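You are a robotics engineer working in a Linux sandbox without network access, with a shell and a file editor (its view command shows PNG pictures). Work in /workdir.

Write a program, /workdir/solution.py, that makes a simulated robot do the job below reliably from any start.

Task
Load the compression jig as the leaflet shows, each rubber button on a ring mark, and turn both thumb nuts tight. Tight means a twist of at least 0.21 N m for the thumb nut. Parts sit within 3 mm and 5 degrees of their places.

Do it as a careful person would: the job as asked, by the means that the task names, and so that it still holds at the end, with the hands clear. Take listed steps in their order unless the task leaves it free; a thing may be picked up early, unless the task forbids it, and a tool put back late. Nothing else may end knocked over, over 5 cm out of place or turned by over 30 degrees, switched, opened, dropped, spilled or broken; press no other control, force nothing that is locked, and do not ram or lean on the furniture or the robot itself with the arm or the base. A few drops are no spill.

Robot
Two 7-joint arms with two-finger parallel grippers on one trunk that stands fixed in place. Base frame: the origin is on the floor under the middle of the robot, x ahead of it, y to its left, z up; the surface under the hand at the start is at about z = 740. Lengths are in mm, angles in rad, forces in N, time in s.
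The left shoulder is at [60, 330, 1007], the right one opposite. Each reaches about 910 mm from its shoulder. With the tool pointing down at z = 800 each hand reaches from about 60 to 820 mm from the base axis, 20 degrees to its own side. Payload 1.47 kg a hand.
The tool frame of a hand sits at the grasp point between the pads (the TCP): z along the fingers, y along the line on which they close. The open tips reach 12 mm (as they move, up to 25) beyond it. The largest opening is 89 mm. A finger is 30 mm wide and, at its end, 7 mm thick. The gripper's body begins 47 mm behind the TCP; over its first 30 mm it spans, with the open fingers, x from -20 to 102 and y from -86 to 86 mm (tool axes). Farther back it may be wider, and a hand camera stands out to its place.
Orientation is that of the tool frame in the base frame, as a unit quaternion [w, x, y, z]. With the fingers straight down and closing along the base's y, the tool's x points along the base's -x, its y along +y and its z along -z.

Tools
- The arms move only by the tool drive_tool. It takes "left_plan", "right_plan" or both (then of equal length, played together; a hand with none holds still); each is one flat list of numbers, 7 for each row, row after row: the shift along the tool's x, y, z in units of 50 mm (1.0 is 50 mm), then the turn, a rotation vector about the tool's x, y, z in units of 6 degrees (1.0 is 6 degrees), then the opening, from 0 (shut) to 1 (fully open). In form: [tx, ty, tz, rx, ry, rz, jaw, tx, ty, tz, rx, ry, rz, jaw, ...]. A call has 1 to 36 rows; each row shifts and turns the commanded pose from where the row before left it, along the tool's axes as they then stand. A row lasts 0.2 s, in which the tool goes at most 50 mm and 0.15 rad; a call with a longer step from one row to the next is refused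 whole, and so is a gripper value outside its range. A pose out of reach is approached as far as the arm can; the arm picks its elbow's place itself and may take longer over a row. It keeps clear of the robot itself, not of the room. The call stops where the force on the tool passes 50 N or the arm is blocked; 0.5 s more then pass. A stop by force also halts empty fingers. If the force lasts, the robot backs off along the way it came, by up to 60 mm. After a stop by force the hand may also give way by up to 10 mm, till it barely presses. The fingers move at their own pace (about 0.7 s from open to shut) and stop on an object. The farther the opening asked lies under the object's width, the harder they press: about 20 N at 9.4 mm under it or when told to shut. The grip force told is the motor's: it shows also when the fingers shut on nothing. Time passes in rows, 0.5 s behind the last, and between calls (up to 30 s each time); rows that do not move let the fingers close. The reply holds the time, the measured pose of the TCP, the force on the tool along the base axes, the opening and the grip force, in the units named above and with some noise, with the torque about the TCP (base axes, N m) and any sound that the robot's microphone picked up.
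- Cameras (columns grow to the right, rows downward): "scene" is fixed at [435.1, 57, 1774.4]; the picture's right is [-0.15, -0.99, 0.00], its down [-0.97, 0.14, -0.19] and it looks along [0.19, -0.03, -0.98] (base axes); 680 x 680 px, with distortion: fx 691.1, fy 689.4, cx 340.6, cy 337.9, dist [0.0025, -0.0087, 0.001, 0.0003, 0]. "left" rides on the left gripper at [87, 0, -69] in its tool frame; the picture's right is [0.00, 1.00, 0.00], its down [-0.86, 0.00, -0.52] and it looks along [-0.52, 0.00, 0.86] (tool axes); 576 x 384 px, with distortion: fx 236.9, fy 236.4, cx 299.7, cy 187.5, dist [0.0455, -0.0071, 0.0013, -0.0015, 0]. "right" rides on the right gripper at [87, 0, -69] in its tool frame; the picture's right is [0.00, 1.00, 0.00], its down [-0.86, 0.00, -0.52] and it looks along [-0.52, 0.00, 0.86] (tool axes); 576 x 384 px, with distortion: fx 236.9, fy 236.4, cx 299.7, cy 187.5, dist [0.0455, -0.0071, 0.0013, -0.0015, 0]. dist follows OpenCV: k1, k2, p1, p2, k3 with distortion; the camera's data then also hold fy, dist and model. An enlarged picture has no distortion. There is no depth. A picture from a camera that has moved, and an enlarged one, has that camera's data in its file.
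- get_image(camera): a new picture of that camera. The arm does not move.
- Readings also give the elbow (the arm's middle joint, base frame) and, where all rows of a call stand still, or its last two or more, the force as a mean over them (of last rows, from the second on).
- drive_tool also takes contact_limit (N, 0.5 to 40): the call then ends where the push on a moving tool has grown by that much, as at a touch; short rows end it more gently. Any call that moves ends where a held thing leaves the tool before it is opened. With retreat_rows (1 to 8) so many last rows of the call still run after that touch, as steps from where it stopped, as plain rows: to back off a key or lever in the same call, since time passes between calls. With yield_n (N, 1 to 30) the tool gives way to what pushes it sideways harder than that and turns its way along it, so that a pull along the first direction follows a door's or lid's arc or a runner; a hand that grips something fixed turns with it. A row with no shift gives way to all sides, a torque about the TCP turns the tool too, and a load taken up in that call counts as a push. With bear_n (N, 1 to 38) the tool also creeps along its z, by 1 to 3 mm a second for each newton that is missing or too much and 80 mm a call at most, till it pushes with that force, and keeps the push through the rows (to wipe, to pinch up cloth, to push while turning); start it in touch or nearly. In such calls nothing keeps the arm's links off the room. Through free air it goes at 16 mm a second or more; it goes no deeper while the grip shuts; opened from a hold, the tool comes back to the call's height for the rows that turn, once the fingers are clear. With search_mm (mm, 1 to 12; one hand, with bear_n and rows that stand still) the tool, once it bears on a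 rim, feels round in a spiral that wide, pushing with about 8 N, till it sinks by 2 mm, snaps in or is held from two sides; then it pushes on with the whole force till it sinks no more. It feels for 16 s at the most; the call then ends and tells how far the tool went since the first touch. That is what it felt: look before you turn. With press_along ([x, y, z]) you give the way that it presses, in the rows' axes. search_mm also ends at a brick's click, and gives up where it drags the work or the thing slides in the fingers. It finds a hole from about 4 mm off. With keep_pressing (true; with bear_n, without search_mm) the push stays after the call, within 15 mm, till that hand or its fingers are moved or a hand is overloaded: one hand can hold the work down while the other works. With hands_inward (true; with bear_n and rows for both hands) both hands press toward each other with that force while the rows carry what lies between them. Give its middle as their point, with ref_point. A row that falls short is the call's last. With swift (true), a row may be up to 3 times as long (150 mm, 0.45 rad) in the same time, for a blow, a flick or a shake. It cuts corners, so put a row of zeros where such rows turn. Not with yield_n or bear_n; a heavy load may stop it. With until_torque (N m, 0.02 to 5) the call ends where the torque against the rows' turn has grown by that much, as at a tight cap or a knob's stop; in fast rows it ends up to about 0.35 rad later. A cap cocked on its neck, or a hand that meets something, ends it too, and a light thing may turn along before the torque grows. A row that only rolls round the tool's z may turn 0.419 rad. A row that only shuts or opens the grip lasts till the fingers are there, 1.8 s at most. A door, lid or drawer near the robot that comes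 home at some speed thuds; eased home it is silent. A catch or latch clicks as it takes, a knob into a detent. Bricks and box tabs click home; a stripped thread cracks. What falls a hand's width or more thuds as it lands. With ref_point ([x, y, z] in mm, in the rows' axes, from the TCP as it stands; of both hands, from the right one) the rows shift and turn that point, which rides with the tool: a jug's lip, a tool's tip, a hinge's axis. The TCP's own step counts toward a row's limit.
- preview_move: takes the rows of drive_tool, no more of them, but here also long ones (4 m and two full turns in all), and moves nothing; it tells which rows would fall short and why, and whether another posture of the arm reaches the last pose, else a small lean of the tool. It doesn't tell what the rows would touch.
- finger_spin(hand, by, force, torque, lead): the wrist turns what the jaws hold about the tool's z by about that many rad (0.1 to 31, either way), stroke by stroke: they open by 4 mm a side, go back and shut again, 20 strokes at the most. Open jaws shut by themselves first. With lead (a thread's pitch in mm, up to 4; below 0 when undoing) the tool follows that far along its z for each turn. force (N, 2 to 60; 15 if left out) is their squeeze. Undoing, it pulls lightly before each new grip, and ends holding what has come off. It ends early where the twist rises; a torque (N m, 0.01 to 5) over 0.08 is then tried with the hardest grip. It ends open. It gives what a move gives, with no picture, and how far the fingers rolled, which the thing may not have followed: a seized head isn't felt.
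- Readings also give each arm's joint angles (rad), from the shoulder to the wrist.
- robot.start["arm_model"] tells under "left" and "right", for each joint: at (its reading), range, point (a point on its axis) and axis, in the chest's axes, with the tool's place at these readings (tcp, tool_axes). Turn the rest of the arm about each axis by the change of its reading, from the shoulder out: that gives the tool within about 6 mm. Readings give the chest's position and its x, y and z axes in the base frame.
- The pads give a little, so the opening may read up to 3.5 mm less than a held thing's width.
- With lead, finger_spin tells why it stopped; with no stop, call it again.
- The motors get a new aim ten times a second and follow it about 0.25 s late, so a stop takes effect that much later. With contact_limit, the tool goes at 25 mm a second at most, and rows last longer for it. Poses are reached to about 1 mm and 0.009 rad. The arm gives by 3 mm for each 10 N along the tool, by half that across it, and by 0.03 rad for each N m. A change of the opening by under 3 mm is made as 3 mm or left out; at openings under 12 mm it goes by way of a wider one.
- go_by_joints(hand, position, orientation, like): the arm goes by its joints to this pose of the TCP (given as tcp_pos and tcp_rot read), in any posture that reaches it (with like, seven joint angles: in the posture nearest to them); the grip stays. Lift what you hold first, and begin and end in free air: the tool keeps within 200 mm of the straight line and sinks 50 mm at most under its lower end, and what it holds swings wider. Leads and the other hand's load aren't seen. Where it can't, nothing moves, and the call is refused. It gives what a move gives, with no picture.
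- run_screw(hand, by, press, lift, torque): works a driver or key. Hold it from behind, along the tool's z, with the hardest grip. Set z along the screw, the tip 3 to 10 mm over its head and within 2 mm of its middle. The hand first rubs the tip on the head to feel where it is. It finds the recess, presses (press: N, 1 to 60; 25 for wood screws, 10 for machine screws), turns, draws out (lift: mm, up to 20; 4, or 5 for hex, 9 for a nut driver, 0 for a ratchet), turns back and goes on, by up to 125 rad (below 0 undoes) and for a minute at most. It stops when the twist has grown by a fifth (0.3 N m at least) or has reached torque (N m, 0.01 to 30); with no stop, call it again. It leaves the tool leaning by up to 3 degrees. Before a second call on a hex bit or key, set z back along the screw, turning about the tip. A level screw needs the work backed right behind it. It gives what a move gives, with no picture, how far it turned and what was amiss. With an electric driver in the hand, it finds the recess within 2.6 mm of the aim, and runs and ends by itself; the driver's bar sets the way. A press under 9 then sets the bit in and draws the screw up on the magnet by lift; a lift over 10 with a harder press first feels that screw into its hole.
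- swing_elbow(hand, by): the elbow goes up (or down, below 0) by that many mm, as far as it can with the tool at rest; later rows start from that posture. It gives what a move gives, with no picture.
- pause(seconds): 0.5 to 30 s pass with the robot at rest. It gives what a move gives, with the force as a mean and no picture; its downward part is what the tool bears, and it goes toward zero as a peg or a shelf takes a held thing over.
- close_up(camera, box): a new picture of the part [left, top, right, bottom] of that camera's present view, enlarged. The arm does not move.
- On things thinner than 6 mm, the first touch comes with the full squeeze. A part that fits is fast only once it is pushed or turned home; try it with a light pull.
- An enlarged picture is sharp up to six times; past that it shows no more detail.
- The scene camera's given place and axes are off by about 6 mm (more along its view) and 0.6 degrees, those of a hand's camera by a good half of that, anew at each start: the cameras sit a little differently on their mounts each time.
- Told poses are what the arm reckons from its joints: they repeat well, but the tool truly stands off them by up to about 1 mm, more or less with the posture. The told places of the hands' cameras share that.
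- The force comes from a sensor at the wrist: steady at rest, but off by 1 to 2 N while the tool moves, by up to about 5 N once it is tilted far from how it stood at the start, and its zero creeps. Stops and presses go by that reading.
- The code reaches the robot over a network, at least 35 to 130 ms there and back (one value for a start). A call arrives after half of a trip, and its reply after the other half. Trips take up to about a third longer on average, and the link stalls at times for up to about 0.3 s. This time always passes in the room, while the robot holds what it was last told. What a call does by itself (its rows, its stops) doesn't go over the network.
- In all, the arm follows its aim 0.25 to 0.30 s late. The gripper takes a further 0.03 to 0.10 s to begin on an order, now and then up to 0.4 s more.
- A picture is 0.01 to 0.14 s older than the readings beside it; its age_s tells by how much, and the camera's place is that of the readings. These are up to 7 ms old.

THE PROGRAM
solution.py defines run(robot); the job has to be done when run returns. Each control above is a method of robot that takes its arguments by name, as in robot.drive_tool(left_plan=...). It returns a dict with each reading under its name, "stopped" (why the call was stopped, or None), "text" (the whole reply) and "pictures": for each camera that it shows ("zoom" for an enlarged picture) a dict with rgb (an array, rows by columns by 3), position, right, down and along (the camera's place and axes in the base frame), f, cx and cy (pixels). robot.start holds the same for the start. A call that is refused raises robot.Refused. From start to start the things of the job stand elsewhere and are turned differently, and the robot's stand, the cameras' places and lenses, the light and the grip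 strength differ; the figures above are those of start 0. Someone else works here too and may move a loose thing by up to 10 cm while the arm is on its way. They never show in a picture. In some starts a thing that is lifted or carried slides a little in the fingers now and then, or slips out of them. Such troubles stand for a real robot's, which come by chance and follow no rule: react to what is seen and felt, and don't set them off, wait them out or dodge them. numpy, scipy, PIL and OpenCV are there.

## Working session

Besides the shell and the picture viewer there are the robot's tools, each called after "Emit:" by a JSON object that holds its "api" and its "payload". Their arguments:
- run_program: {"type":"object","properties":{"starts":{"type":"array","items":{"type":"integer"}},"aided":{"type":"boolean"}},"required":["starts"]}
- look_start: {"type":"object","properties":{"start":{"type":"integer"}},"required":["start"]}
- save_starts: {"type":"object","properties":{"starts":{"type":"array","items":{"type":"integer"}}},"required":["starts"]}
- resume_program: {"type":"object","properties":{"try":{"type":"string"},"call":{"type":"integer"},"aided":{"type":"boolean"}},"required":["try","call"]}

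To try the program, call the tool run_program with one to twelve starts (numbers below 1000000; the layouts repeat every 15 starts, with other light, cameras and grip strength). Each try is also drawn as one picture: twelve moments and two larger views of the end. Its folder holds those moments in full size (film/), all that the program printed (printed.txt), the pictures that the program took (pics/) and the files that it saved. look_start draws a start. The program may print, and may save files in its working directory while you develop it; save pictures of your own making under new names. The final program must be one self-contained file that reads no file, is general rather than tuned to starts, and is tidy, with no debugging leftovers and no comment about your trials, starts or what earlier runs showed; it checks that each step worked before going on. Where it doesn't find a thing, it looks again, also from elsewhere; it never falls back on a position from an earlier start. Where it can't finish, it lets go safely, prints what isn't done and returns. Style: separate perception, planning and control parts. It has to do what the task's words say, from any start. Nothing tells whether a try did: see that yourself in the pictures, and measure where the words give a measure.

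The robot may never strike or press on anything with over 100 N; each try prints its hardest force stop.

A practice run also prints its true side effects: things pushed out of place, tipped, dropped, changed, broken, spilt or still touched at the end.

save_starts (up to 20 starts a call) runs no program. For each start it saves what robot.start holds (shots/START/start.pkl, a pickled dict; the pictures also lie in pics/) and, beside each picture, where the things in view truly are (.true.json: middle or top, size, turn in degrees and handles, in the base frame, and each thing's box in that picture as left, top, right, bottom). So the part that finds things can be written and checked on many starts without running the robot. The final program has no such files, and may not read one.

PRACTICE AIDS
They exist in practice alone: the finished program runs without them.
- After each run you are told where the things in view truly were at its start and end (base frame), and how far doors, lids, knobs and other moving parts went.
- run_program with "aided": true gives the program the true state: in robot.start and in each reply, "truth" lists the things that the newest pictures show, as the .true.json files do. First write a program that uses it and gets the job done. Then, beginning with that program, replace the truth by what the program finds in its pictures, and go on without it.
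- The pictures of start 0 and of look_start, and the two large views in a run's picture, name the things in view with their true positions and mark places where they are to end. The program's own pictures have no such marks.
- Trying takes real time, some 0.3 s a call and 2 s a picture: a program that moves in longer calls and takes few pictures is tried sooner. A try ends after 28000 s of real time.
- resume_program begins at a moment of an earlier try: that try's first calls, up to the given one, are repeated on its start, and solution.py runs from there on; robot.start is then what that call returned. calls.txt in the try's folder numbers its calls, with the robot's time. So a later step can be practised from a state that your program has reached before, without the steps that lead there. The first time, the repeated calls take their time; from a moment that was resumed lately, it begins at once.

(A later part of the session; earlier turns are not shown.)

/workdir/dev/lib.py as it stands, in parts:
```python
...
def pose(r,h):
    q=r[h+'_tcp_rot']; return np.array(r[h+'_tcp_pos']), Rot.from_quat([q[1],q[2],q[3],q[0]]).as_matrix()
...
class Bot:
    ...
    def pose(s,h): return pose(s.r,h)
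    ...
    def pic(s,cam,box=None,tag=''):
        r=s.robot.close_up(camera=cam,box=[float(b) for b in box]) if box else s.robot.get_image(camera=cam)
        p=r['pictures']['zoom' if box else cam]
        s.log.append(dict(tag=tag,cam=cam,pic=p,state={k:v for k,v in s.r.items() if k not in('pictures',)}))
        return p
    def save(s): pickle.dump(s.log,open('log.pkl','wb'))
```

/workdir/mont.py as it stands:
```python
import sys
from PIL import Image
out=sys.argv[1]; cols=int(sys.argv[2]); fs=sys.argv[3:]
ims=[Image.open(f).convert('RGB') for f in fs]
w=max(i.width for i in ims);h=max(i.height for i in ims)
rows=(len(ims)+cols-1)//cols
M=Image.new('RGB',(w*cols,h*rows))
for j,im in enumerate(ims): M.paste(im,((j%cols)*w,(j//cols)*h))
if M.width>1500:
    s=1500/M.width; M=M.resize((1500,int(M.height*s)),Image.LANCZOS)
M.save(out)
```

View /workdir/pics/a.png

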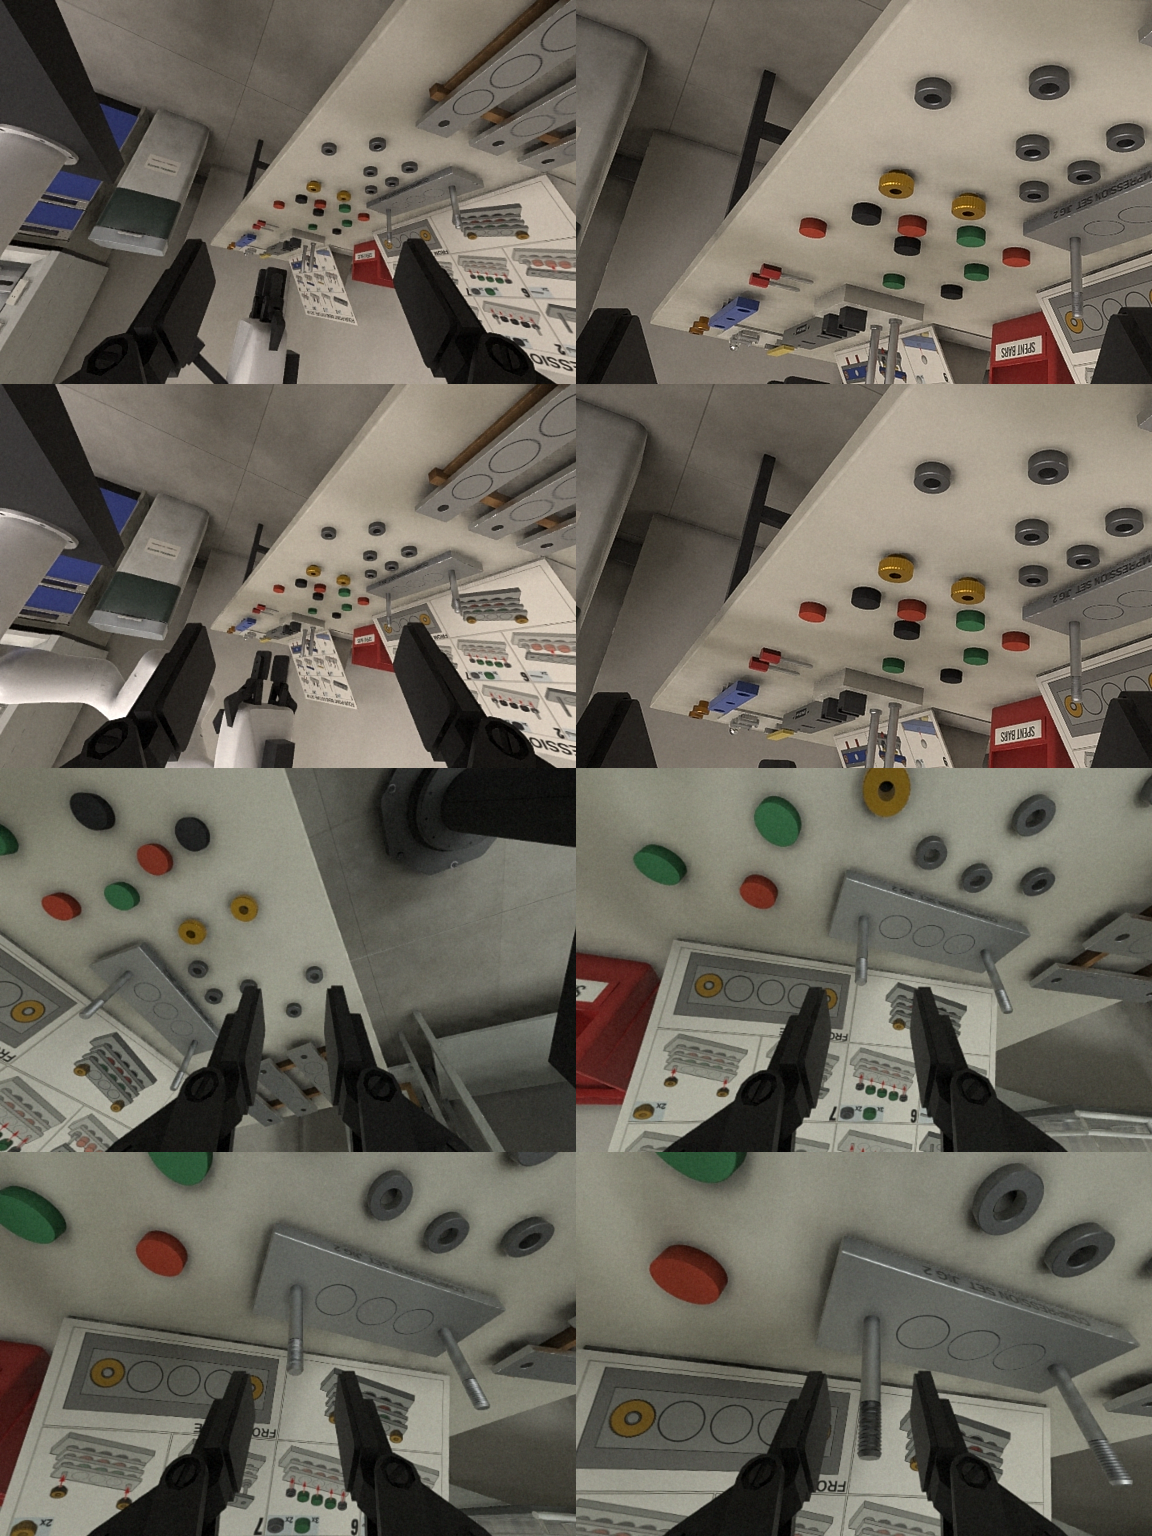

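```bash
cd /workdir; cat >> dev/lib.py <<'EOF'
def ori(psi,al):
    c,s=np.cos(np.radians(psi)),np.sin(np.radians(psi));ca,sa=np.cos(np.radians(al)),np.sin(np.radians(al))
    return np.array([[ca*c,ca*s,sa],[s,-c,0],[sa*c,sa*s,-ca]]).T
def project(pic,P):
    P=np.asarray(P,float)-pic['position']
    x=P@pic['right']/(P@pic['along']);y=P@pic['down']/(P@pic['along'])
    if 'dist' in pic:
        k1,k2,p1,p2,k3=pic['dist'];r2=x*x+y*y;g=1+k1*r2+k2*r2*r2+k3*r2**3
        x,y=x*g+2*p1*x*y+p2*(r2+2*x*x),y*g+p1*(r2+2*y*y)+2*p2*x*y
    return np.stack([pic['f']*x+pic['cx'],pic.get('fy',pic['f'])*y+pic['cy']],-1)
class Arm:
    def __init__(s,b,h):
        s.b=b;s.h=h;s.p,s.R=b.pose(h);s.psi=180. if h=='right' else -180.;s.al=0.;s.jaw=1.
    def plan(s,p,psi,al,step=40,n=None):
        p=np.array(p,float)
        n=n or max(1,int(np.ceil(max(np.linalg.norm(p-s.p)/step,np.hypot(psi-s.psi,al-s.al)/7.5))))
        out=[];p0=s.p.copy()
        for i in range(1,n+1):
            t=i/n;q=p0+(p-p0)*t;R=ori(s.psi+(psi-s.psi)*t,s.al+(al-s.al)*t)
            out+=list(s.R.T@(q-s.p)/50)+list(np.degrees(Rot.from_matrix(s.R.T@R).as_rotvec())/6)+[s.jaw]
            s.p,s.R=q,R
        s.psi,s.al=psi,al
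        return [float(x) for x in out]
    def go(s,p=None,psi=None,al=None,w=None,step=40,hold=0,n=None,**kw):
        if w is not None: s.jaw=w/89
        pl=s.plan(s.p if p is None else p,s.psi if psi is None else psi,s.al if al is None else al,step,n)+[0,0,0,0,0,0,s.jaw]*hold
        for i in range(0,len(pl),252):
            s.b.r=s.b.robot.drive_tool(**{s.h+'_plan':pl[i:i+252]},**kw)
            if s.b.r['stopped']: break
        s.show()
        if s.b.r['stopped'] or any('out of reach' in k for k in s.b.r):
            s.p,_=s.b.pose(s.h)
    def show(s,tag=''):
        r=s.b.r;h=s.h;p,R=s.b.pose(h)
        extra={k[:40]:str(v)[:200] for k,v in r.items() if k not in('text','pictures','truth','arm_model','time','stopped') and not k.startswith(('left_','right_','chest')) and 'joints allow' not in k}
        print(tag,h[0],r['time'],s.p,s.psi,s.al,'err',p-s.p,(Rot.from_matrix(R@s.R.T).as_rotvec()*1000).round(0),'F',r[h+'_force'],'T',r[h+'_wrist_torque'],'w',r[h+'_gripper_width'],r[h+'_finger_force'],'j4,7',r[h+'_joint angles'][3],r[h+'_joint angles'][6],extra or '')
EOF
cat > dev/e2.py <<'EOF'
def zoom_on(b,cam,full,P,half):
    u=project(full,P)
    b.pic(cam,[u[0]-half*1.5,u[1]-half,u[0]+half*1.5,u[1]+half],'zoom')
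def run(robot):
    b=Bot(robot); R=Arm(b,'right'); L=Arm(b,'left')
    L.go([400,400,1000],-90,0)
    R.go([550,-200,950],90,0)
    R.go([740,-40,865],60,25,w=40)
    for d in [[1,0,0],[0.5,0,0],[-0.5,0,0],[-0.3,0,0],[0,0.5,0],[0,0.5,0],[0,-0.5,0],[0,0,-1],[0,0,1]]:
        R.go(R.p+d)
    b.r=robot.pause(seconds=2); R.show('pause')
    for k in range(4): R.go(R.p+[0,0,-3],step=1)
    for k in range(4): R.go(R.p+[0,0,3],step=1)
    for p,psi,al in [([745,-30,860],60,25),([745,-95,850],24,25),([690,-100,880],-30,10),([690,-80,860],130,0)]:
        R.go(p,psi,al,hold=1)
        f=b.pic('right',tag='jig')
        zoom_on(b,'right',f,[758,-15,760],90)
        zoom_on(b,'right',f,[758,-87,830],35)
    R.go([620,-120,800],60,25,w=50,hold=1)
    f=b.pic('right',tag='nut'); zoom_on(b,'right',f,[655,-92,750],45)
    R.go([590,-150,790],24,45,w=89,hold=1)
    R.go([600,-110,790],180,-30,w=89,hold=1)
    f=b.pic('right',tag='nut'); zoom_on(b,'right',f,[655,-92,750],40); zoom_on(b,'right',f,[674,0,750],40)
    R.go([450,-350,1000],90,0)
    L.go([600,223,850],-82,22,hold=1)
    f=b.pic('left',tag='plate'); zoom_on(b,'left',f,[610,152,762],45)
    L.go([600,223,790],-82,22,w=60,hold=1)
    f=b.pic('left',tag='plate'); zoom_on(b,'left',f,[610,152,762],45)
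    L.go([600,223,900],-82,22,hold=1)
    L.go([714,-10,870],-90,25,w=50,hold=1)
    f=b.pic('left',tag='jig');zoom_on(b,'left',f,[758,-15,760],90)
    L.go([714,60,850],-30,0,hold=1)
    b.save()
EOF
cat dev/lib.py dev/e2.py > solution.py
```

```text
(no output)
```

Emit:
{"api": "run_program", "payload": {"starts": [4], "aided": true}}

```text
start 4: the program ran to its end; ended at 64 s after 57 calls; force stops 0; side effects: none; picture: runs/005_start4/film.png
truly, at the start (base frame, mm): jig base middle [758.0, -15.0, 785.0], turned -90.0 degrees; rubber button middle [592.0, -194.0, 746.0], turned -93.0 degrees; rubber button middle [665.0, -241.0, 746.0], turned -90.0 degrees; rubber button middle [794.0, -347.0, 746.0], turned -121.0 degrees; spacer ring middle [674.0, 47.0, 745.0], turned -84.0 degrees; spacer ring middle [592.0, 64.0, 745.0], turned -87.0 degrees; steel plate middle [600.0, 223.0, 758.0], turned -82.0 degrees; rubber button middle [641.0, -188.0, 746.0], turned -103.0 degrees; rubber button middle [563.0, -269.0, 746.0], turned -125.0 degrees; rubber button middle [769.0, -184.0, 746.0], turned -80.0 degrees; spacer ring middle [540.0, 13.0, 745.0], turned -80.0 degrees; spacer ring middle [635.0, -1.0, 745.0], turned -88.0 degrees; steel plate middle [679.0, 233.0, 758.0], turned -82.0 degrees; rubber button middle [717.0, -368.0, 746.0], turned -109.0 degrees; rubber button middle [700.0, -170.0, 746.0], turned -97.0 degrees; rubber button middle [769.0, -257.0, 746.0], turned -108.0 degrees
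truly, at the end (base frame, mm): jig base middle [758.0, -15.0, 785.0], turned -90.0 degrees; rubber button middle [592.0, -194.0, 746.0], turned -93.0 degrees; rubber button middle [665.0, -241.0, 746.0], turned -90.0 degrees; rubber button middle [794.0, -347.0, 746.0], turned -121.0 degrees; spacer ring middle [674.0, 47.0, 745.0], turned -84.0 degrees; spacer ring middle [592.0, 64.0, 745.0], turned -87.0 degrees; steel plate middle [600.0, 223.0, 758.0], turned -82.0 degrees; rubber button middle [641.0, -188.0, 746.0], turned -103.0 degrees; rubber button middle [563.0, -269.0, 746.0], turned -125.0 degrees; rubber button middle [769.0, -184.0, 746.0], turned -80.0 degrees; spacer ring middle [540.0, 13.0, 745.0], turned -80.0 degrees; spacer ring middle [635.0, -1.0, 745.0], turned -88.0 degrees; steel plate middle [679.0, 233.0, 758.0], turned -82.0 degrees; rubber button middle [717.0, -368.0, 746.0], turned -109.0 degrees; rubber button middle [700.0, -170.0, 746.0], turned -97.0 degrees; rubber button middle [769.0, -257.0, 746.0], turned -108.0 degrees
w 39.9 0.1 j4,7 1.203 -1.203 
 r 22.9 [740.7 -39.5 853. ] 60 25 err [-0.4  0.5  0. ] [-3. -1.  2.] F [0.3, 0.1, 0.1] T [-0.01, 0.04, 0.03] w 39.9 0.0 j4,7 1.203 -1.203 
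 r 24.1 [740.7 -39.5 856. ] 60 25 err [-0.4  1.1  0.4] [-3. -1.  2.] F [0.5, 0.3, 0.0] T [-0.03, 0.07, 0.03] w 39.9 0.0 j4,7 1.203 -1.199 
 r 25.3 [740.7 -39.5 859. ] 60 25 err [-0.4  1.1  0.4] [-3. -1.  2.] F [0.3, 0.4, 0.2] T [-0.05, 0.04, 0.01] w 39.9 0.0 j4,7 1.201 -1.196 
 r 26.5 [740.7 -39.5 862. ] 60 25 err [-0.5  1.3 -0.2] [-3. -1.  2.] F [0.3, 0.4, 0.0] T [-0.04, 0.04, 0.01] w 39.9 0.0 j4,7 1.199 -1.194 
 r 27.8 [740.7 -39.5 865. ] 60 25 err [-0.4  1.  -0.1] [-3. -1.  2.] F [0.3, 0.3, 0.1] T [-0.05, 0.04, 0.0] w 39.9 0.1 j4,7 1.197 -1.19 
 r 28.8 [745. -30. 860.] 60 25 err [-0.3  0.3 -0.6] [-3. -1.  2.] F [0.3, 0.2, 0.2] T [-0.04, 0.04, 0.02] w 39.9 0.1 j4,7 1.148 -1.166 
 r 30.8 [745. -95. 850.] 24 25 err [-0.4  0.7  0.4] [ 2. -5.  4.] F [0.5, 0.2, 0.1] T [-0.02, 0.08, 0.01] w 39.9 0.0 j4,7 1.443 -0.663 
 r 33.4 [ 690. -100.  880.] -30 10 err [-0.3  0.7  0. ] [-4. -3. -1.] F [0.2, -0.1, -0.3] T [0.02, 0.02, 0.0] w 39.9 0.1 j4,7 1.297 0.508 
 r 38.8 [690. -80. 860.] 130 0 err [-0.5 -0.1  0. ] [1. 2. 2.] F [0.0, -0.1, -0.1] T [0.01, 0.0, 0.0] w 39.9 0.0 j4,7 1.08 -2.133 
 r 41.9 [ 620. -120.  800.] 60 25 err [-0.3  0.7 -0.6] [ 2. -3.  5.] F [0.4, 0.3, 0.0] T [-0.02, 0.06, 0.02] w 50.0 0.0 j4,7 1.923 -1.611 
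 r 44.0 [ 590. -150.  790.] 24 45 err [ 0.   0.2 -0.1] [-0. -4. -1.] F [0.4, 0.1, 0.1] T [0.01, 0.07, 0.02] w 88.8 0.0 j4,7 2.154 -2.258 
 r 49.6 [ 600. -110.  790.] 180 -30 err [-0.3  0.3 -0.5] [ 2. -5.  1.] F [0.2, -0.1, 0.0] T [0.02, 0.03, 0.02] w 88.8 0.1 j4,7 2.204 -2.714 
 r 53.1 [ 450. -350. 1000.] 90 0 err [-0.2 -0.5 -0.9] [ 4. -1.  3.] F [0.0, -0.1, 0.0] T [0.03, 0.01, 0.0] w 88.8 0.0 j4,7 2.229 -1.951 
 l 55.5 [600. 223. 850.] -82 22 err [ 0.1 -0.1 -0.5] [-3.  2. -2.] F [0.5, 0.4, -0.3] T [-0.07, 0.07, -0.02] w 88.8 0.1 j4,7 1.932 -1.883 
 l 56.8 [600. 223. 790.] -82 22 err [-0.4  0.5  0.6] [-3.  2. -2.] F [0.6, 0.1, 0.1] T [0.0, 0.08, -0.02] w 60.1 0.1 j4,7 1.944 -1.99 
 l 58.5 [600. 223. 900.] -82 22 err [0.  1.  0.3] [-3.  2. -2.] F [0.7, 0.3, -0.4] T [-0.05, 0.09, -0.03] w 60.1 0.0 j4,7 1.901 -1.794 
 l 60.9 [714. -10. 870.] -90 25 err [ 0.  -0.2 -0.1] [-0. -0. -0.] F [0.9, 0.4, -0.2] T [-0.07, 0.13, -0.04] w 50.0 0.1 j4,7 0.913 -1.491 
 l 63.7 [714.  60. 850.] -30 0 err [0.3 0.2 0.8] [ 3. -3.  2.] F [0.5, 0.1, -0.1] T [0.0, 0.07, 0.0] w 50.0 0.1 j4,7 0.735 -0.325
```

```bash
cd /workdir; R=runs/005_start4; head -16 $R/printed.txt | cut -c1-80; python3 - <<'EOF'
import pickle
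from PIL import Image
L=pickle.load(open('/workdir/runs/005_start4/log.pkl','rb'))
for i,l in enumerate(L):
    Image.fromarray(l['pic']['rgb']).save(f'/workdir/pics/t{i:02d}.png'); print(i,l['tag'],l['pic']['rgb'].shape,l['pic']['f'],l['pic']['position'])
EOF
python3 mont.py pics/a.png 3 pics/t0[0-9].png pics/t1[01].png;python3 mont.py pics/b.png 3 pics/t1[2-9].png pics/t2*.png
```

```text
 l 3.0 [ 400.  400. 1000.] -90 0 err [ 0.2  0.9 -0.1] [-4.  1. -0.] F [0.2, 0.4,
 r 6.1 [ 550. -200.  950.] 90 0 err [ 0.4 -0.1 -0.4] [-0. -3.  0.] F [0.1, 0.1, 
 r 8.1 [740. -40. 865.] 60 25 err [-0.3  0.5  0.8] [-2.  2.  4.] F [0.1, 0.4, 0.
 r 8.9 [741. -40. 865.] 60 25 err [-0.5  0.5 -0.6] [-3. -1.  2.] F [0.3, 0.3, 0.
 r 9.7 [741.5 -40.  865. ] 60 25 err [-0.1  0.3 -0.7] [-3. -1.  2.] F [0.2, 0.1,
 r 10.5 [741. -40. 865.] 60 25 err [-0.5  0.6 -0.4] [-3. -1.  3.] F [0.2, 0.3, 0
 r 11.3 [740.7 -40.  865. ] 60 25 err [-0.2  0.6 -0.4] [-3. -1.  2.] F [0.2, 0.3
 r 12.2 [740.7 -39.5 865. ] 60 25 err [-0.2  0.1 -0.4] [-3. -1.  2.] F [0.1, 0.3
 r 13.0 [740.7 -39.  865. ] 60 25 err [-0.5  0.6 -0.3] [-3. -1.  2.] F [0.1, 0.1
 r 13.8 [740.7 -39.5 865. ] 60 25 err [-0.5  1.  -0.3] [-3. -1.  2.] F [0.1, 0.2
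 r 14.6 [740.7 -39.5 864. ] 60 25 err [-0.3  1.  -0.3] [-3. -1.  2.] F [0.1, 0.3
 r 15.4 [740.7 -39.5 865. ] 60 25 err [-0.4  1.  -0.4] [-3. -1.  2.] F [0.2, 0.4
pause r 18.0 [740.7 -39.5 865. ] 60 25 err [-0.4  1.1 -0.5] [-3. -1.  2.] F [0.2
 r 19.2 [740.7 -39.5 862. ] 60 25 err [-0.2  0.9  0.4] [-3. -1.  2.] F [0.3, 0.3
 r 20.4 [740.7 -39.5 859. ] 60 25 err [-0.5  1.1  0.1] [-3. -1.  2.] F [0.4, 0.1
 r 21.6 [740.7 -39.5 856. ] 60 25 err [-0.3  0.2 -0.1] [-3. -1.  2.] F [0.4, 0.3
0 jig (384, 576, 3) 236.9 [768.1  14.7 958.1]
1 zoom (384, 576, 3) 507.8 [768.   14.8 958.2]
2 zoom (384, 576, 3) 1323.4 [768.   14.8 958.2]
3 jig (384, 576, 3) 236.9 [788.  -73.1 949.4]
4 zoom (384, 576, 3) 508.2 [788.  -73.2 949.4]
5 zoom (384, 576, 3) 1303.1 [788.  -73.2 949.4]
6 jig (384, 576, 3) 236.9 [ 751.9 -134.5  962.7]
7 zoom (384, 576, 3) 507.6 [ 752.  -134.5  962.7]
8 zoom (384, 576, 3) 1303.7 [ 752.  -134.5  962.6]
9 jig (384, 576, 3) 236.9 [632.5 -12.5 928.7]
10 zoom (384, 576, 3) 507.8 [632.5 -12.5 928.7]
11 zoom (384, 576, 3) 1317.3 [632.6 -12.5 928.7]
12 nut (384, 576, 3) 236.9 [642.9 -75.7 898.3]
13 zoom (384, 576, 3) 1011.1 [642.9 -75.7 898.2]
14 nut (384, 576, 3) 236.9 [ 489.1 -108.3  805.1]
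15 zoom (384, 576, 3) 1140.8 [ 489.  -108.3  805. ]
16 zoom (384, 576, 3) 1142.3 [ 489.  -108.3  805. ]
17 plate (384, 576, 3) 236.9 [608.3 170.  946.6]
18 zoom (384, 576, 3) 1014.4 [608.2 170.1 946.6]
19 plate (384, 576, 3) 236.9 [607.9 170.3 886.8]
20 zoom (384, 576, 3) 1015.0 [607.9 170.4 886.7]
21 jig (384, 576, 3) 236.9 [714.  -58.9 969.7]
22 zoom (384, 576, 3) 509.7 [713.9 -58.9 969.6]
```

View /workdir/pics/a.png

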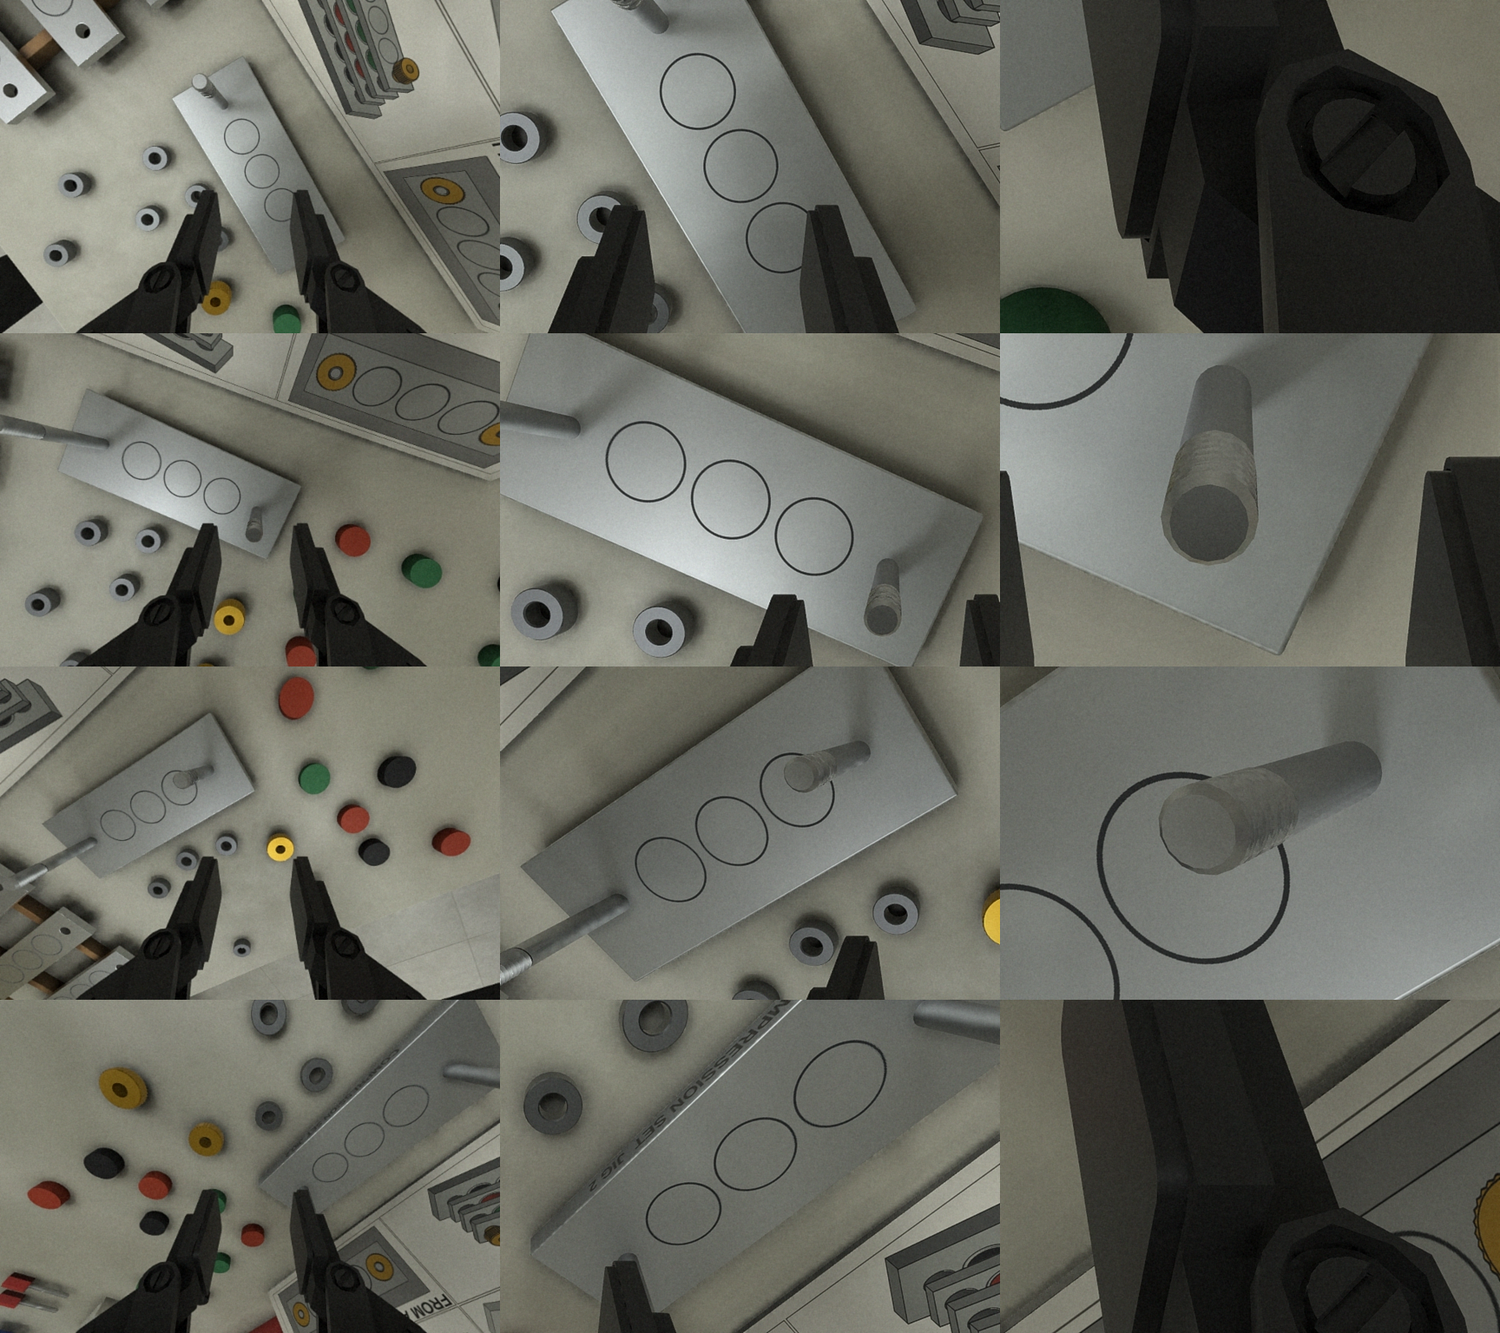

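View /workdir/pics/b.png

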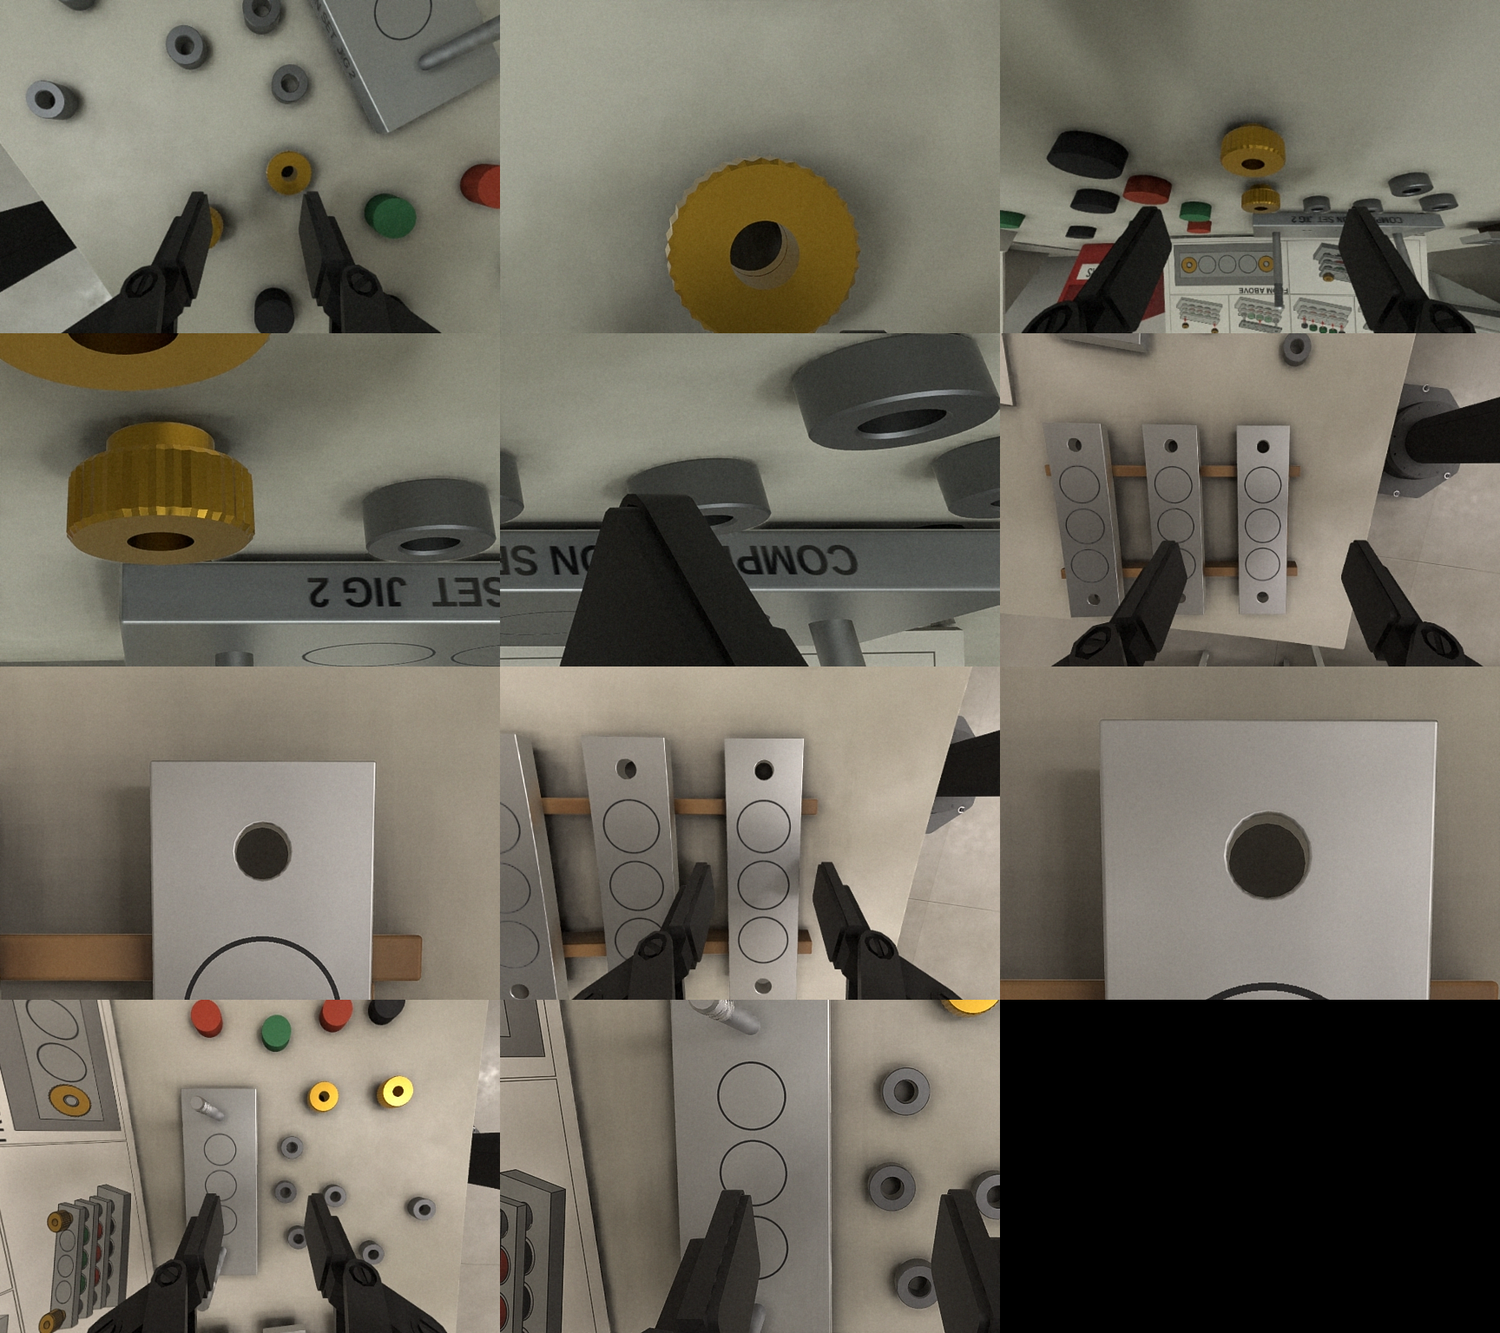

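```bash
cd /workdir; cat > dev/vis0.py <<'EOF'
import numpy as np, cv2, pickle
from scipy.spatial.transform import Rotation as Rot
from scipy.optimize import least_squares
from scipy import ndimage as ndi
np.set_printoptions(precision=3,suppress=True,linewidth=160)
class View:
    def __init__(s,pic,mount=np.zeros(6)):
        s.pic=pic;s.rgb=pic['rgb'].astype(np.float32)
        A=np.array([pic['right'],pic['down'],pic['along']],float).T
        U,_,V=np.linalg.svd(A);s.A0=U@V;s.p0=np.array(pic['position'],float)
        s.set(mount)
    def set(s,m):
        s.p=s.p0+s.A0@m[:3];s.A=s.A0@Rot.from_rotvec(m[3:]).as_matrix();return s
    def project(s,P):
        c=(np.asarray(P,float)-s.p)@s.A;x=c[...,0]/c[...,2];y=c[...,1]/c[...,2];pic=s.pic
        if 'dist' in pic:
            k1,k2,p1,p2,k3=pic['dist'];r2=x*x+y*y;g=1+k1*r2+k2*r2*r2+k3*r2**3
            x,y=x*g+2*p1*x*y+p2*(r2+2*x*x),y*g+p1*(r2+2*y*y)+2*p2*x*y
        return np.stack([pic['f']*x+pic['cx'],pic.get('fy',pic['f'])*y+pic['cy']],-1)
    def sample(s,P,img=None):
        u=s.project(P).astype(np.float32)
        return cv2.remap(s.rgb if img is None else img,u[...,0],u[...,1],cv2.INTER_CUBIC,borderValue=(np.nan,)*3)
    def top(s,c,z,half,res):
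        gx=np.arange(-half[0],half[0]+1e-6,res);gy=np.arange(-half[1],half[1]+1e-6,res)
        P=np.stack(np.broadcast_arrays(c[0]-gx[:,None],c[1]-gy[None,:],z),-1)
        return s.sample(P)
def ringpts(v,c,z,R,span,n=72):
    a=np.arange(n)*2*np.pi/n;d=np.stack([np.cos(a),np.sin(a),0*a],-1);r=np.arange(-span,span+.01,.1)
    P=np.array([c[0],c[1],z])+d[:,None]*(R+r)[None,:,None]
    g=np.log(v.sample(P).mean(-1).clip(1))
    resp=ndi.gaussian_filter1d(g,5,axis=1,order=2)*100
    ok=np.isfinite(resp).all(1)&(np.nanmax(g,1)>3.9)&(g[:,0]>3.9)&(g[:,-1]>3.9)
    resp=np.nan_to_num(resp);k=resp.argmax(1).clip(1,len(r)-2);i=np.arange(n)
    y0,y1,y2=resp[i,k-1],resp[i,k],resp[i,k+1];off=r[k]+.1*.5*(y0-y2)/(y0-2*y1+y2-1e-9)
    ok&=y1>0.3
    return v.project(np.array([c[0],c[1],z])+d*(R+off)[:,None])[ok]
def back(v,u,z):
    pic=v.pic
    if 'dist' in pic:
        K=np.array([[pic['f'],0,pic['cx']],[0,pic['fy'],pic['cy']],[0,0,1]]);n=cv2.undistortPoints(np.array(u,float).reshape(-1,1,2),K,np.array(pic['dist'])).reshape(-1,2)
    else: n=(np.array(u,float).reshape(-1,2)-[pic['cx'],pic['cy']])/pic['f']
    d=np.c_[n,np.ones(len(n))]@v.A.T
    return v.p+d*((z-v.p[2])/d[:,2])[:,None]
def fitc(P,R=None):
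    f=lambda x:np.hypot(*(P[:,:2]-x[:2]).T)-(R or x[2])
    s=least_squares(f,[*P[:,:2].mean(0),16.5],loss='cauchy',f_scale=.2);return s.x,np.median(abs(s.fun))
EOF
cat > dev/m1.py <<'EOF'
from vis0 import *
L=pickle.load(open('../runs/005_start4/log.pkl','rb'))
obs=[]
for i in [0,1,3,4,6,7,9,10,21,22]:
    v=View(L[i]['pic'])
    # coarse
    img=np.nan_to_num(v.top((758,-15),758,(40,80),.5).mean(-1),nan=128)
    rid=ndi.gaussian_laplace(np.log(img.clip(1)),1.3).clip(0,.05)
    yy,xx=np.mgrid[-35:36,-111:112]*.5
    T=sum(np.exp(-(np.hypot(yy,xx-k*38)-16.5)**2) for k in(-1,0,1)).astype(np.float32)
    sc=cv2.matchTemplate(rid.astype(np.float32),T,cv2.TM_CCOEFF_NORMED);a,b=np.unravel_index(sc.argmax(),sc.shape)
    c0=np.array([758+40-(a+35)*.5,-15+80-(b+111)*.5])
    out=[]
    for k in(-1,0,1):
        c=c0+[0,38*k]
        for sp in(3,2):
            u=ringpts(v,c,758,16.5,sp);x,e=fitc(back(v,u,758));c=x[:2]
        out.append((x,len(u),round(e,3)))
        if i<20: obs.append((i,k,u))
    print(i,c0,*out)
for sel in ([1,4,7,10],[0,3,6,9]):
    def f(x):
        r=[]
        for i,k,u in obs:
            if i not in sel: continue
            P=back(V[i].set(np.r_[x[:3],x[3:6]/1000]),u,x[8])
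            c=x[6:8]+k*x[10]*np.array([-np.sin(x[9]),np.cos(x[9])])
            r.append(np.hypot(*(P[:,:2]-c).T)-x[11])
        return np.concatenate(r+[x[:3]/30,x[3:6]/60])
    V={i:View(L[i]['pic']) for i in sel}
    s=least_squares(f,[0]*6+[758,-15,758,0,38,16.5],loss='soft_l1',f_scale=.2);print(s.x,np.median(abs(s.fun)))
EOF
cd dev; python3 m1.py
```

```text
0 [754.5 -12. ] (array([754.292, -51.281,  16.65 ]), 53, np.float64(0.043)) (array([754.317, -12.251,  16.674]), 72, np.float64(0.038)) (array([754.329,  26.864,  16.683]), 72, np.float64(0.026))
1 [754.5 -12.5] (array([754.338, -51.646,  16.673]), 51, np.float64(0.011)) (array([754.365, -12.571,  16.69 ]), 72, np.float64(0.01)) (array([754.394,  26.543,  16.704]), 72, np.float64(0.008))
3 [755.5  -9. ] (array([755.304, -48.021,  16.729]), 72, np.float64(0.032)) (array([755.368,  -8.776,  16.744]), 72, np.float64(0.032)) (array([755.406,  30.47 ,  16.746]), 72, np.float64(0.02))
4 [755.  -9.] (array([755.213, -48.294,  16.737]), 72, np.float64(0.008)) (array([755.252,  -9.055,  16.748]), 72, np.float64(0.009)) (array([755.294,  30.231,  16.764]), 72, np.float64(0.009))
6 [761.5  -9.5] (array([761.269, -48.66 ,  16.633]), 64, np.float64(0.037)) (array([761.367,  -9.636,  16.652]), 72, np.float64(0.036)) (array([761.467,  29.38 ,  16.653]), 71, np.float64(0.043))
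7 [761.   -9.5] (array([761.081, -48.677,  16.659]), 63, np.float64(0.009)) (array([761.167,  -9.623,  16.662]), 72, np.float64(0.01)) (array([761.254,  29.437,  16.666]), 72, np.float64(0.012))
9 [754.5 -12.5] (array([754.397, -51.47 ,  16.606]), 71, np.float64(0.058)) (array([754.579, -12.516,  16.622]), 72, np.float64(0.048)) (array([754.744,  26.51 ,  16.626]), 72, np.float64(0.041))
10 [755.  -12.5] (array([754.624, -51.569,  16.613]), 72, np.float64(0.022)) (array([754.767, -12.581,  16.622]), 72, np.float64(0.018)) (array([754.911,  26.436,  16.63 ]), 72, np.float64(0.019))
21 [755.5 -12. ] (array([755.275, -49.531,  15.993]), 72, np.float64(0.037)) (array([755.226, -11.94 ,  16.039]), 61, np.float64(0.053)) (array([755.365,  25.763,  16.157]), 36, np.float64(0.052))
22 [755.  -11.5] (array([754.91 , -49.31 ,  15.997]), 72, np.float64(0.013)) (array([754.881, -11.766,  16.02 ]), 61, np.float64(0.012)) (array([754.948,  25.887,  16.119]), 36, np.float64(0.007))
[  2.647  -0.512   8.349  -4.195   1.47    2.787 756.688 -14.259 755.866  -0.004  37.926  16.187] 0.012757902031614421
[  2.776  -0.596   8.251  -5.507   1.377   2.055 756.647 -14.155 755.9    -0.004  37.927  16.184] 0.038359335008468776
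```

```bash
cd /workdir/dev; cat > m2.py <<'EOF'
exec(open('m1.py').read().split('for sel in')[0].replace('    print(i,c0,*out)','    pass'))
for sh in(0,.5):
    sel=[0,1,3,4,6,7,9,10]
    V={i:View(dict(L[i]['pic'],cx=L[i]['pic']['cx']-sh,cy=L[i]['pic']['cy']-sh)) for i in sel}
    def f(x):
        r=[]
        for i,k,u in obs:
            P=back(V[i].set(np.r_[x[:3],x[3:6]/1000]),u,756)
            c=x[6:8]+k*38*np.array([-np.sin(x[9]),np.cos(x[9])])
            r.append(np.hypot(*(P[:,:2]-c).T)-x[8])
        return np.concatenate(r+[x[:3]/30,x[3:6]/60])
    s=least_squares(f,[0]*6+[758,-15,16.2,0],loss='soft_l1',f_scale=.2);print(sh,s.x,np.median(abs(s.fun)))
m=np.r_[s.x[:3],s.x[3:6]/1000]
def VV(i,m): return View(dict(L[i]['pic'],cx=L[i]['pic']['cx']-.5,cy=L[i]['pic']['cy']-.5),m)
# manual picks
v=VV(15,m);k=576/500
def ray(v,u):
    d=np.r_[(np.array(u)-[v.pic['cx'],v.pic['cy']])/v.pic['f'],1]@v.A.T;return d/np.linalg.norm(d)
def tri(ps):
    A=sum(np.eye(3)-np.outer(d,d) for p,d in ps);b=sum((np.eye(3)-np.outer(d,d))@p for p,d in ps);return np.linalg.solve(A,b)
v2=VV(13,m)
print('nut top',tri([(v.p,ray(v,np.array([160.5,541-333.3])*k)),(v2.p,ray(v2,np.array([765-500,256])*k))]))
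a,b=VV(5,m),VV(8,m)
print('stud top',tri([(a.p,ray(a,np.array([206,522-333.3])*k)),(b.p,ray(b,np.array([200,829-666.6])*k))]))
from PIL import Image
tiles=[]
def tile(v,c,z,half=20):
    im=np.nan_to_num(v.top(c,z,(half,half),half/200)).clip(0,255).astype(np.uint8).copy()
    for t in range(-half,half+1):
        q=int(round((t+half)*200/half));Lh=12 if t%5==0 else 5
        im[200-Lh:200,min(q,400)]=(255,0,0);im[min(q,400),200-Lh:200]=(255,0,0)
    tiles.append(im)
nt=tri([(v.p,ray(v,np.array([160.5,541-333.3])*k)),(v2.p,ray(v2,np.array([765-500,256])*k))])
tile(v2,nt[:2],nt[2]);
st=tri([(a.p,ray(a,np.array([206,522-333.3])*k)),(b.p,ray(b,np.array([200,829-666.6])*k))])
tile(a,st[:2],st[2],10);tile(b,st[:2],st[2],10)
tile(VV(4,m),(672.7,47.7),749.4)
ml=np.array([0,0,-2.5,0,0,0])
tile(VV(20,ml),(608,155),762,25)
# nut from the side
P=np.stack(np.broadcast_arrays(nt[0],nt[1]-np.arange(-20,20.01,.1)[None,:],750-np.arange(-20,20.01,.1)[:,None]),-1)
im=np.nan_to_num(v.sample(P)).clip(0,255).astype(np.uint8).copy()
for t in range(0,401,10): im[t,195:205 if t%50 else 220]=(255,0,0); im[300:305 if t%50 else 315,t]=(255,0,0)
tiles.append(im)
Image.fromarray(np.vstack([np.hstack(tiles[:3]),np.hstack(tiles[3:])])).save('../pics/a.png')
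print(v.p)
EOF
python3 m2.py
```

```text
0 [  2.861  -0.649   8.13   -5.489   0.798   2.758 756.697 -14.211  16.195  -0.004] 0.07924344575993203
0.5 [  2.613  -0.779   8.145  -4.688   0.636   2.904 756.702 -14.222  16.196  -0.004] 0.04524291087534138
nut top [ 650.994 -105.333  756.394]
stud top [756.679 -86.057 828.859]
[ 495.77  -105.678  800.409]
```

View /workdir/pics/a.png

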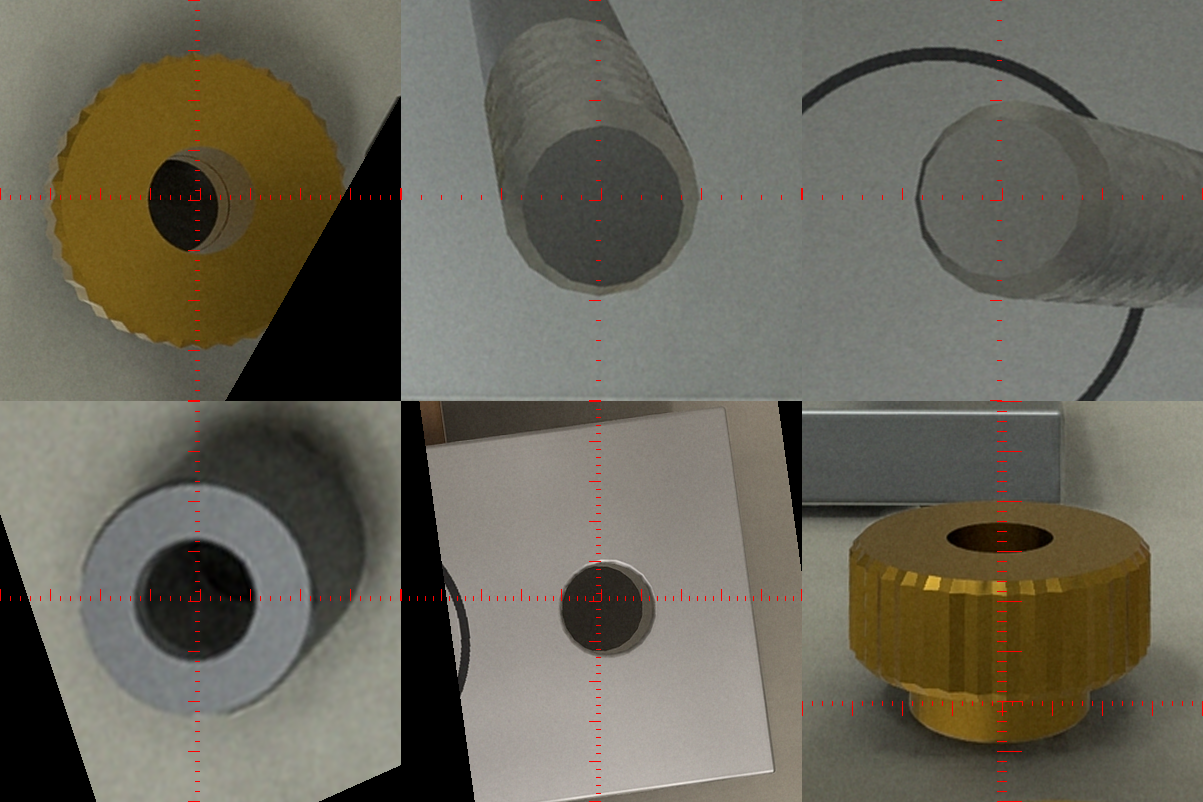

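```bash
cd /workdir/dev; cat > m3.py <<'EOF'
from vis0 import *
from PIL import Image
T=[]
for i in range(15):
    d=pickle.load(open(f'../shots/{i}/start.pkl','rb'));v=View(d['pictures']['scene'])
    im=np.nan_to_num(v.top((750,-60),740,(300,460),1.85)).clip(0,255).astype(np.uint8).copy()
    for x in range(500,1051,100): cv2.line(im,(0,int((1050-x)/1.85)),(600,int((1050-x)/1.85)),(0,120,255),1); cv2.putText(im,str(x),(0,int((1050-x)/1.85)),0,.35,(0,0,255))
    for y in range(-500,401,100): cv2.line(im,(int((400-y)/1.85),0),(int((400-y)/1.85),8),(255,255,0),2);cv2.putText(im,str(y),(int((400-y)/1.85)-10,322),0,.3,(255,255,0))
    cv2.putText(im,str(i),(20,20),0,.7,(255,0,255),2)
    T.append(im)
Image.fromarray(np.vstack([np.hstack(T[3*k:3*k+3]) for k in range(5)])).save('../pics/a.png')
EOF
python3 m3.py
cat > e3.py <<'EOF'
def run(robot):
    b=Bot(robot); R=Arm(b,'right'); L=Arm(b,'left')
    R.go([520,-150,900],180,0,w=35)
    L.go([430,200,1000],-180,0)
    L.go([520,200,930],-270,-50,hold=1)
    b.pic('left',tag='side')
    f=b.log[-1]['pic'];u=project(f,[500,-150,980]);b.pic('left',[u[0]-135,u[1]-90,u[0]+135,u[1]+90],'side')
    R.go([520,-150,900],90,0,w=35,hold=1)
    b.pic('left',[u[0]-135,u[1]-90,u[0]+135,u[1]+90],'front')
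    R.go([520,-150,900],90,0,w=60,hold=4)
    b.pic('left',[u[0]-135,u[1]-90,u[0]+135,u[1]+90],'front')
    b.save()
EOF
cat lib.py e3.py > ../solution.py
```

```text
(no output)
```

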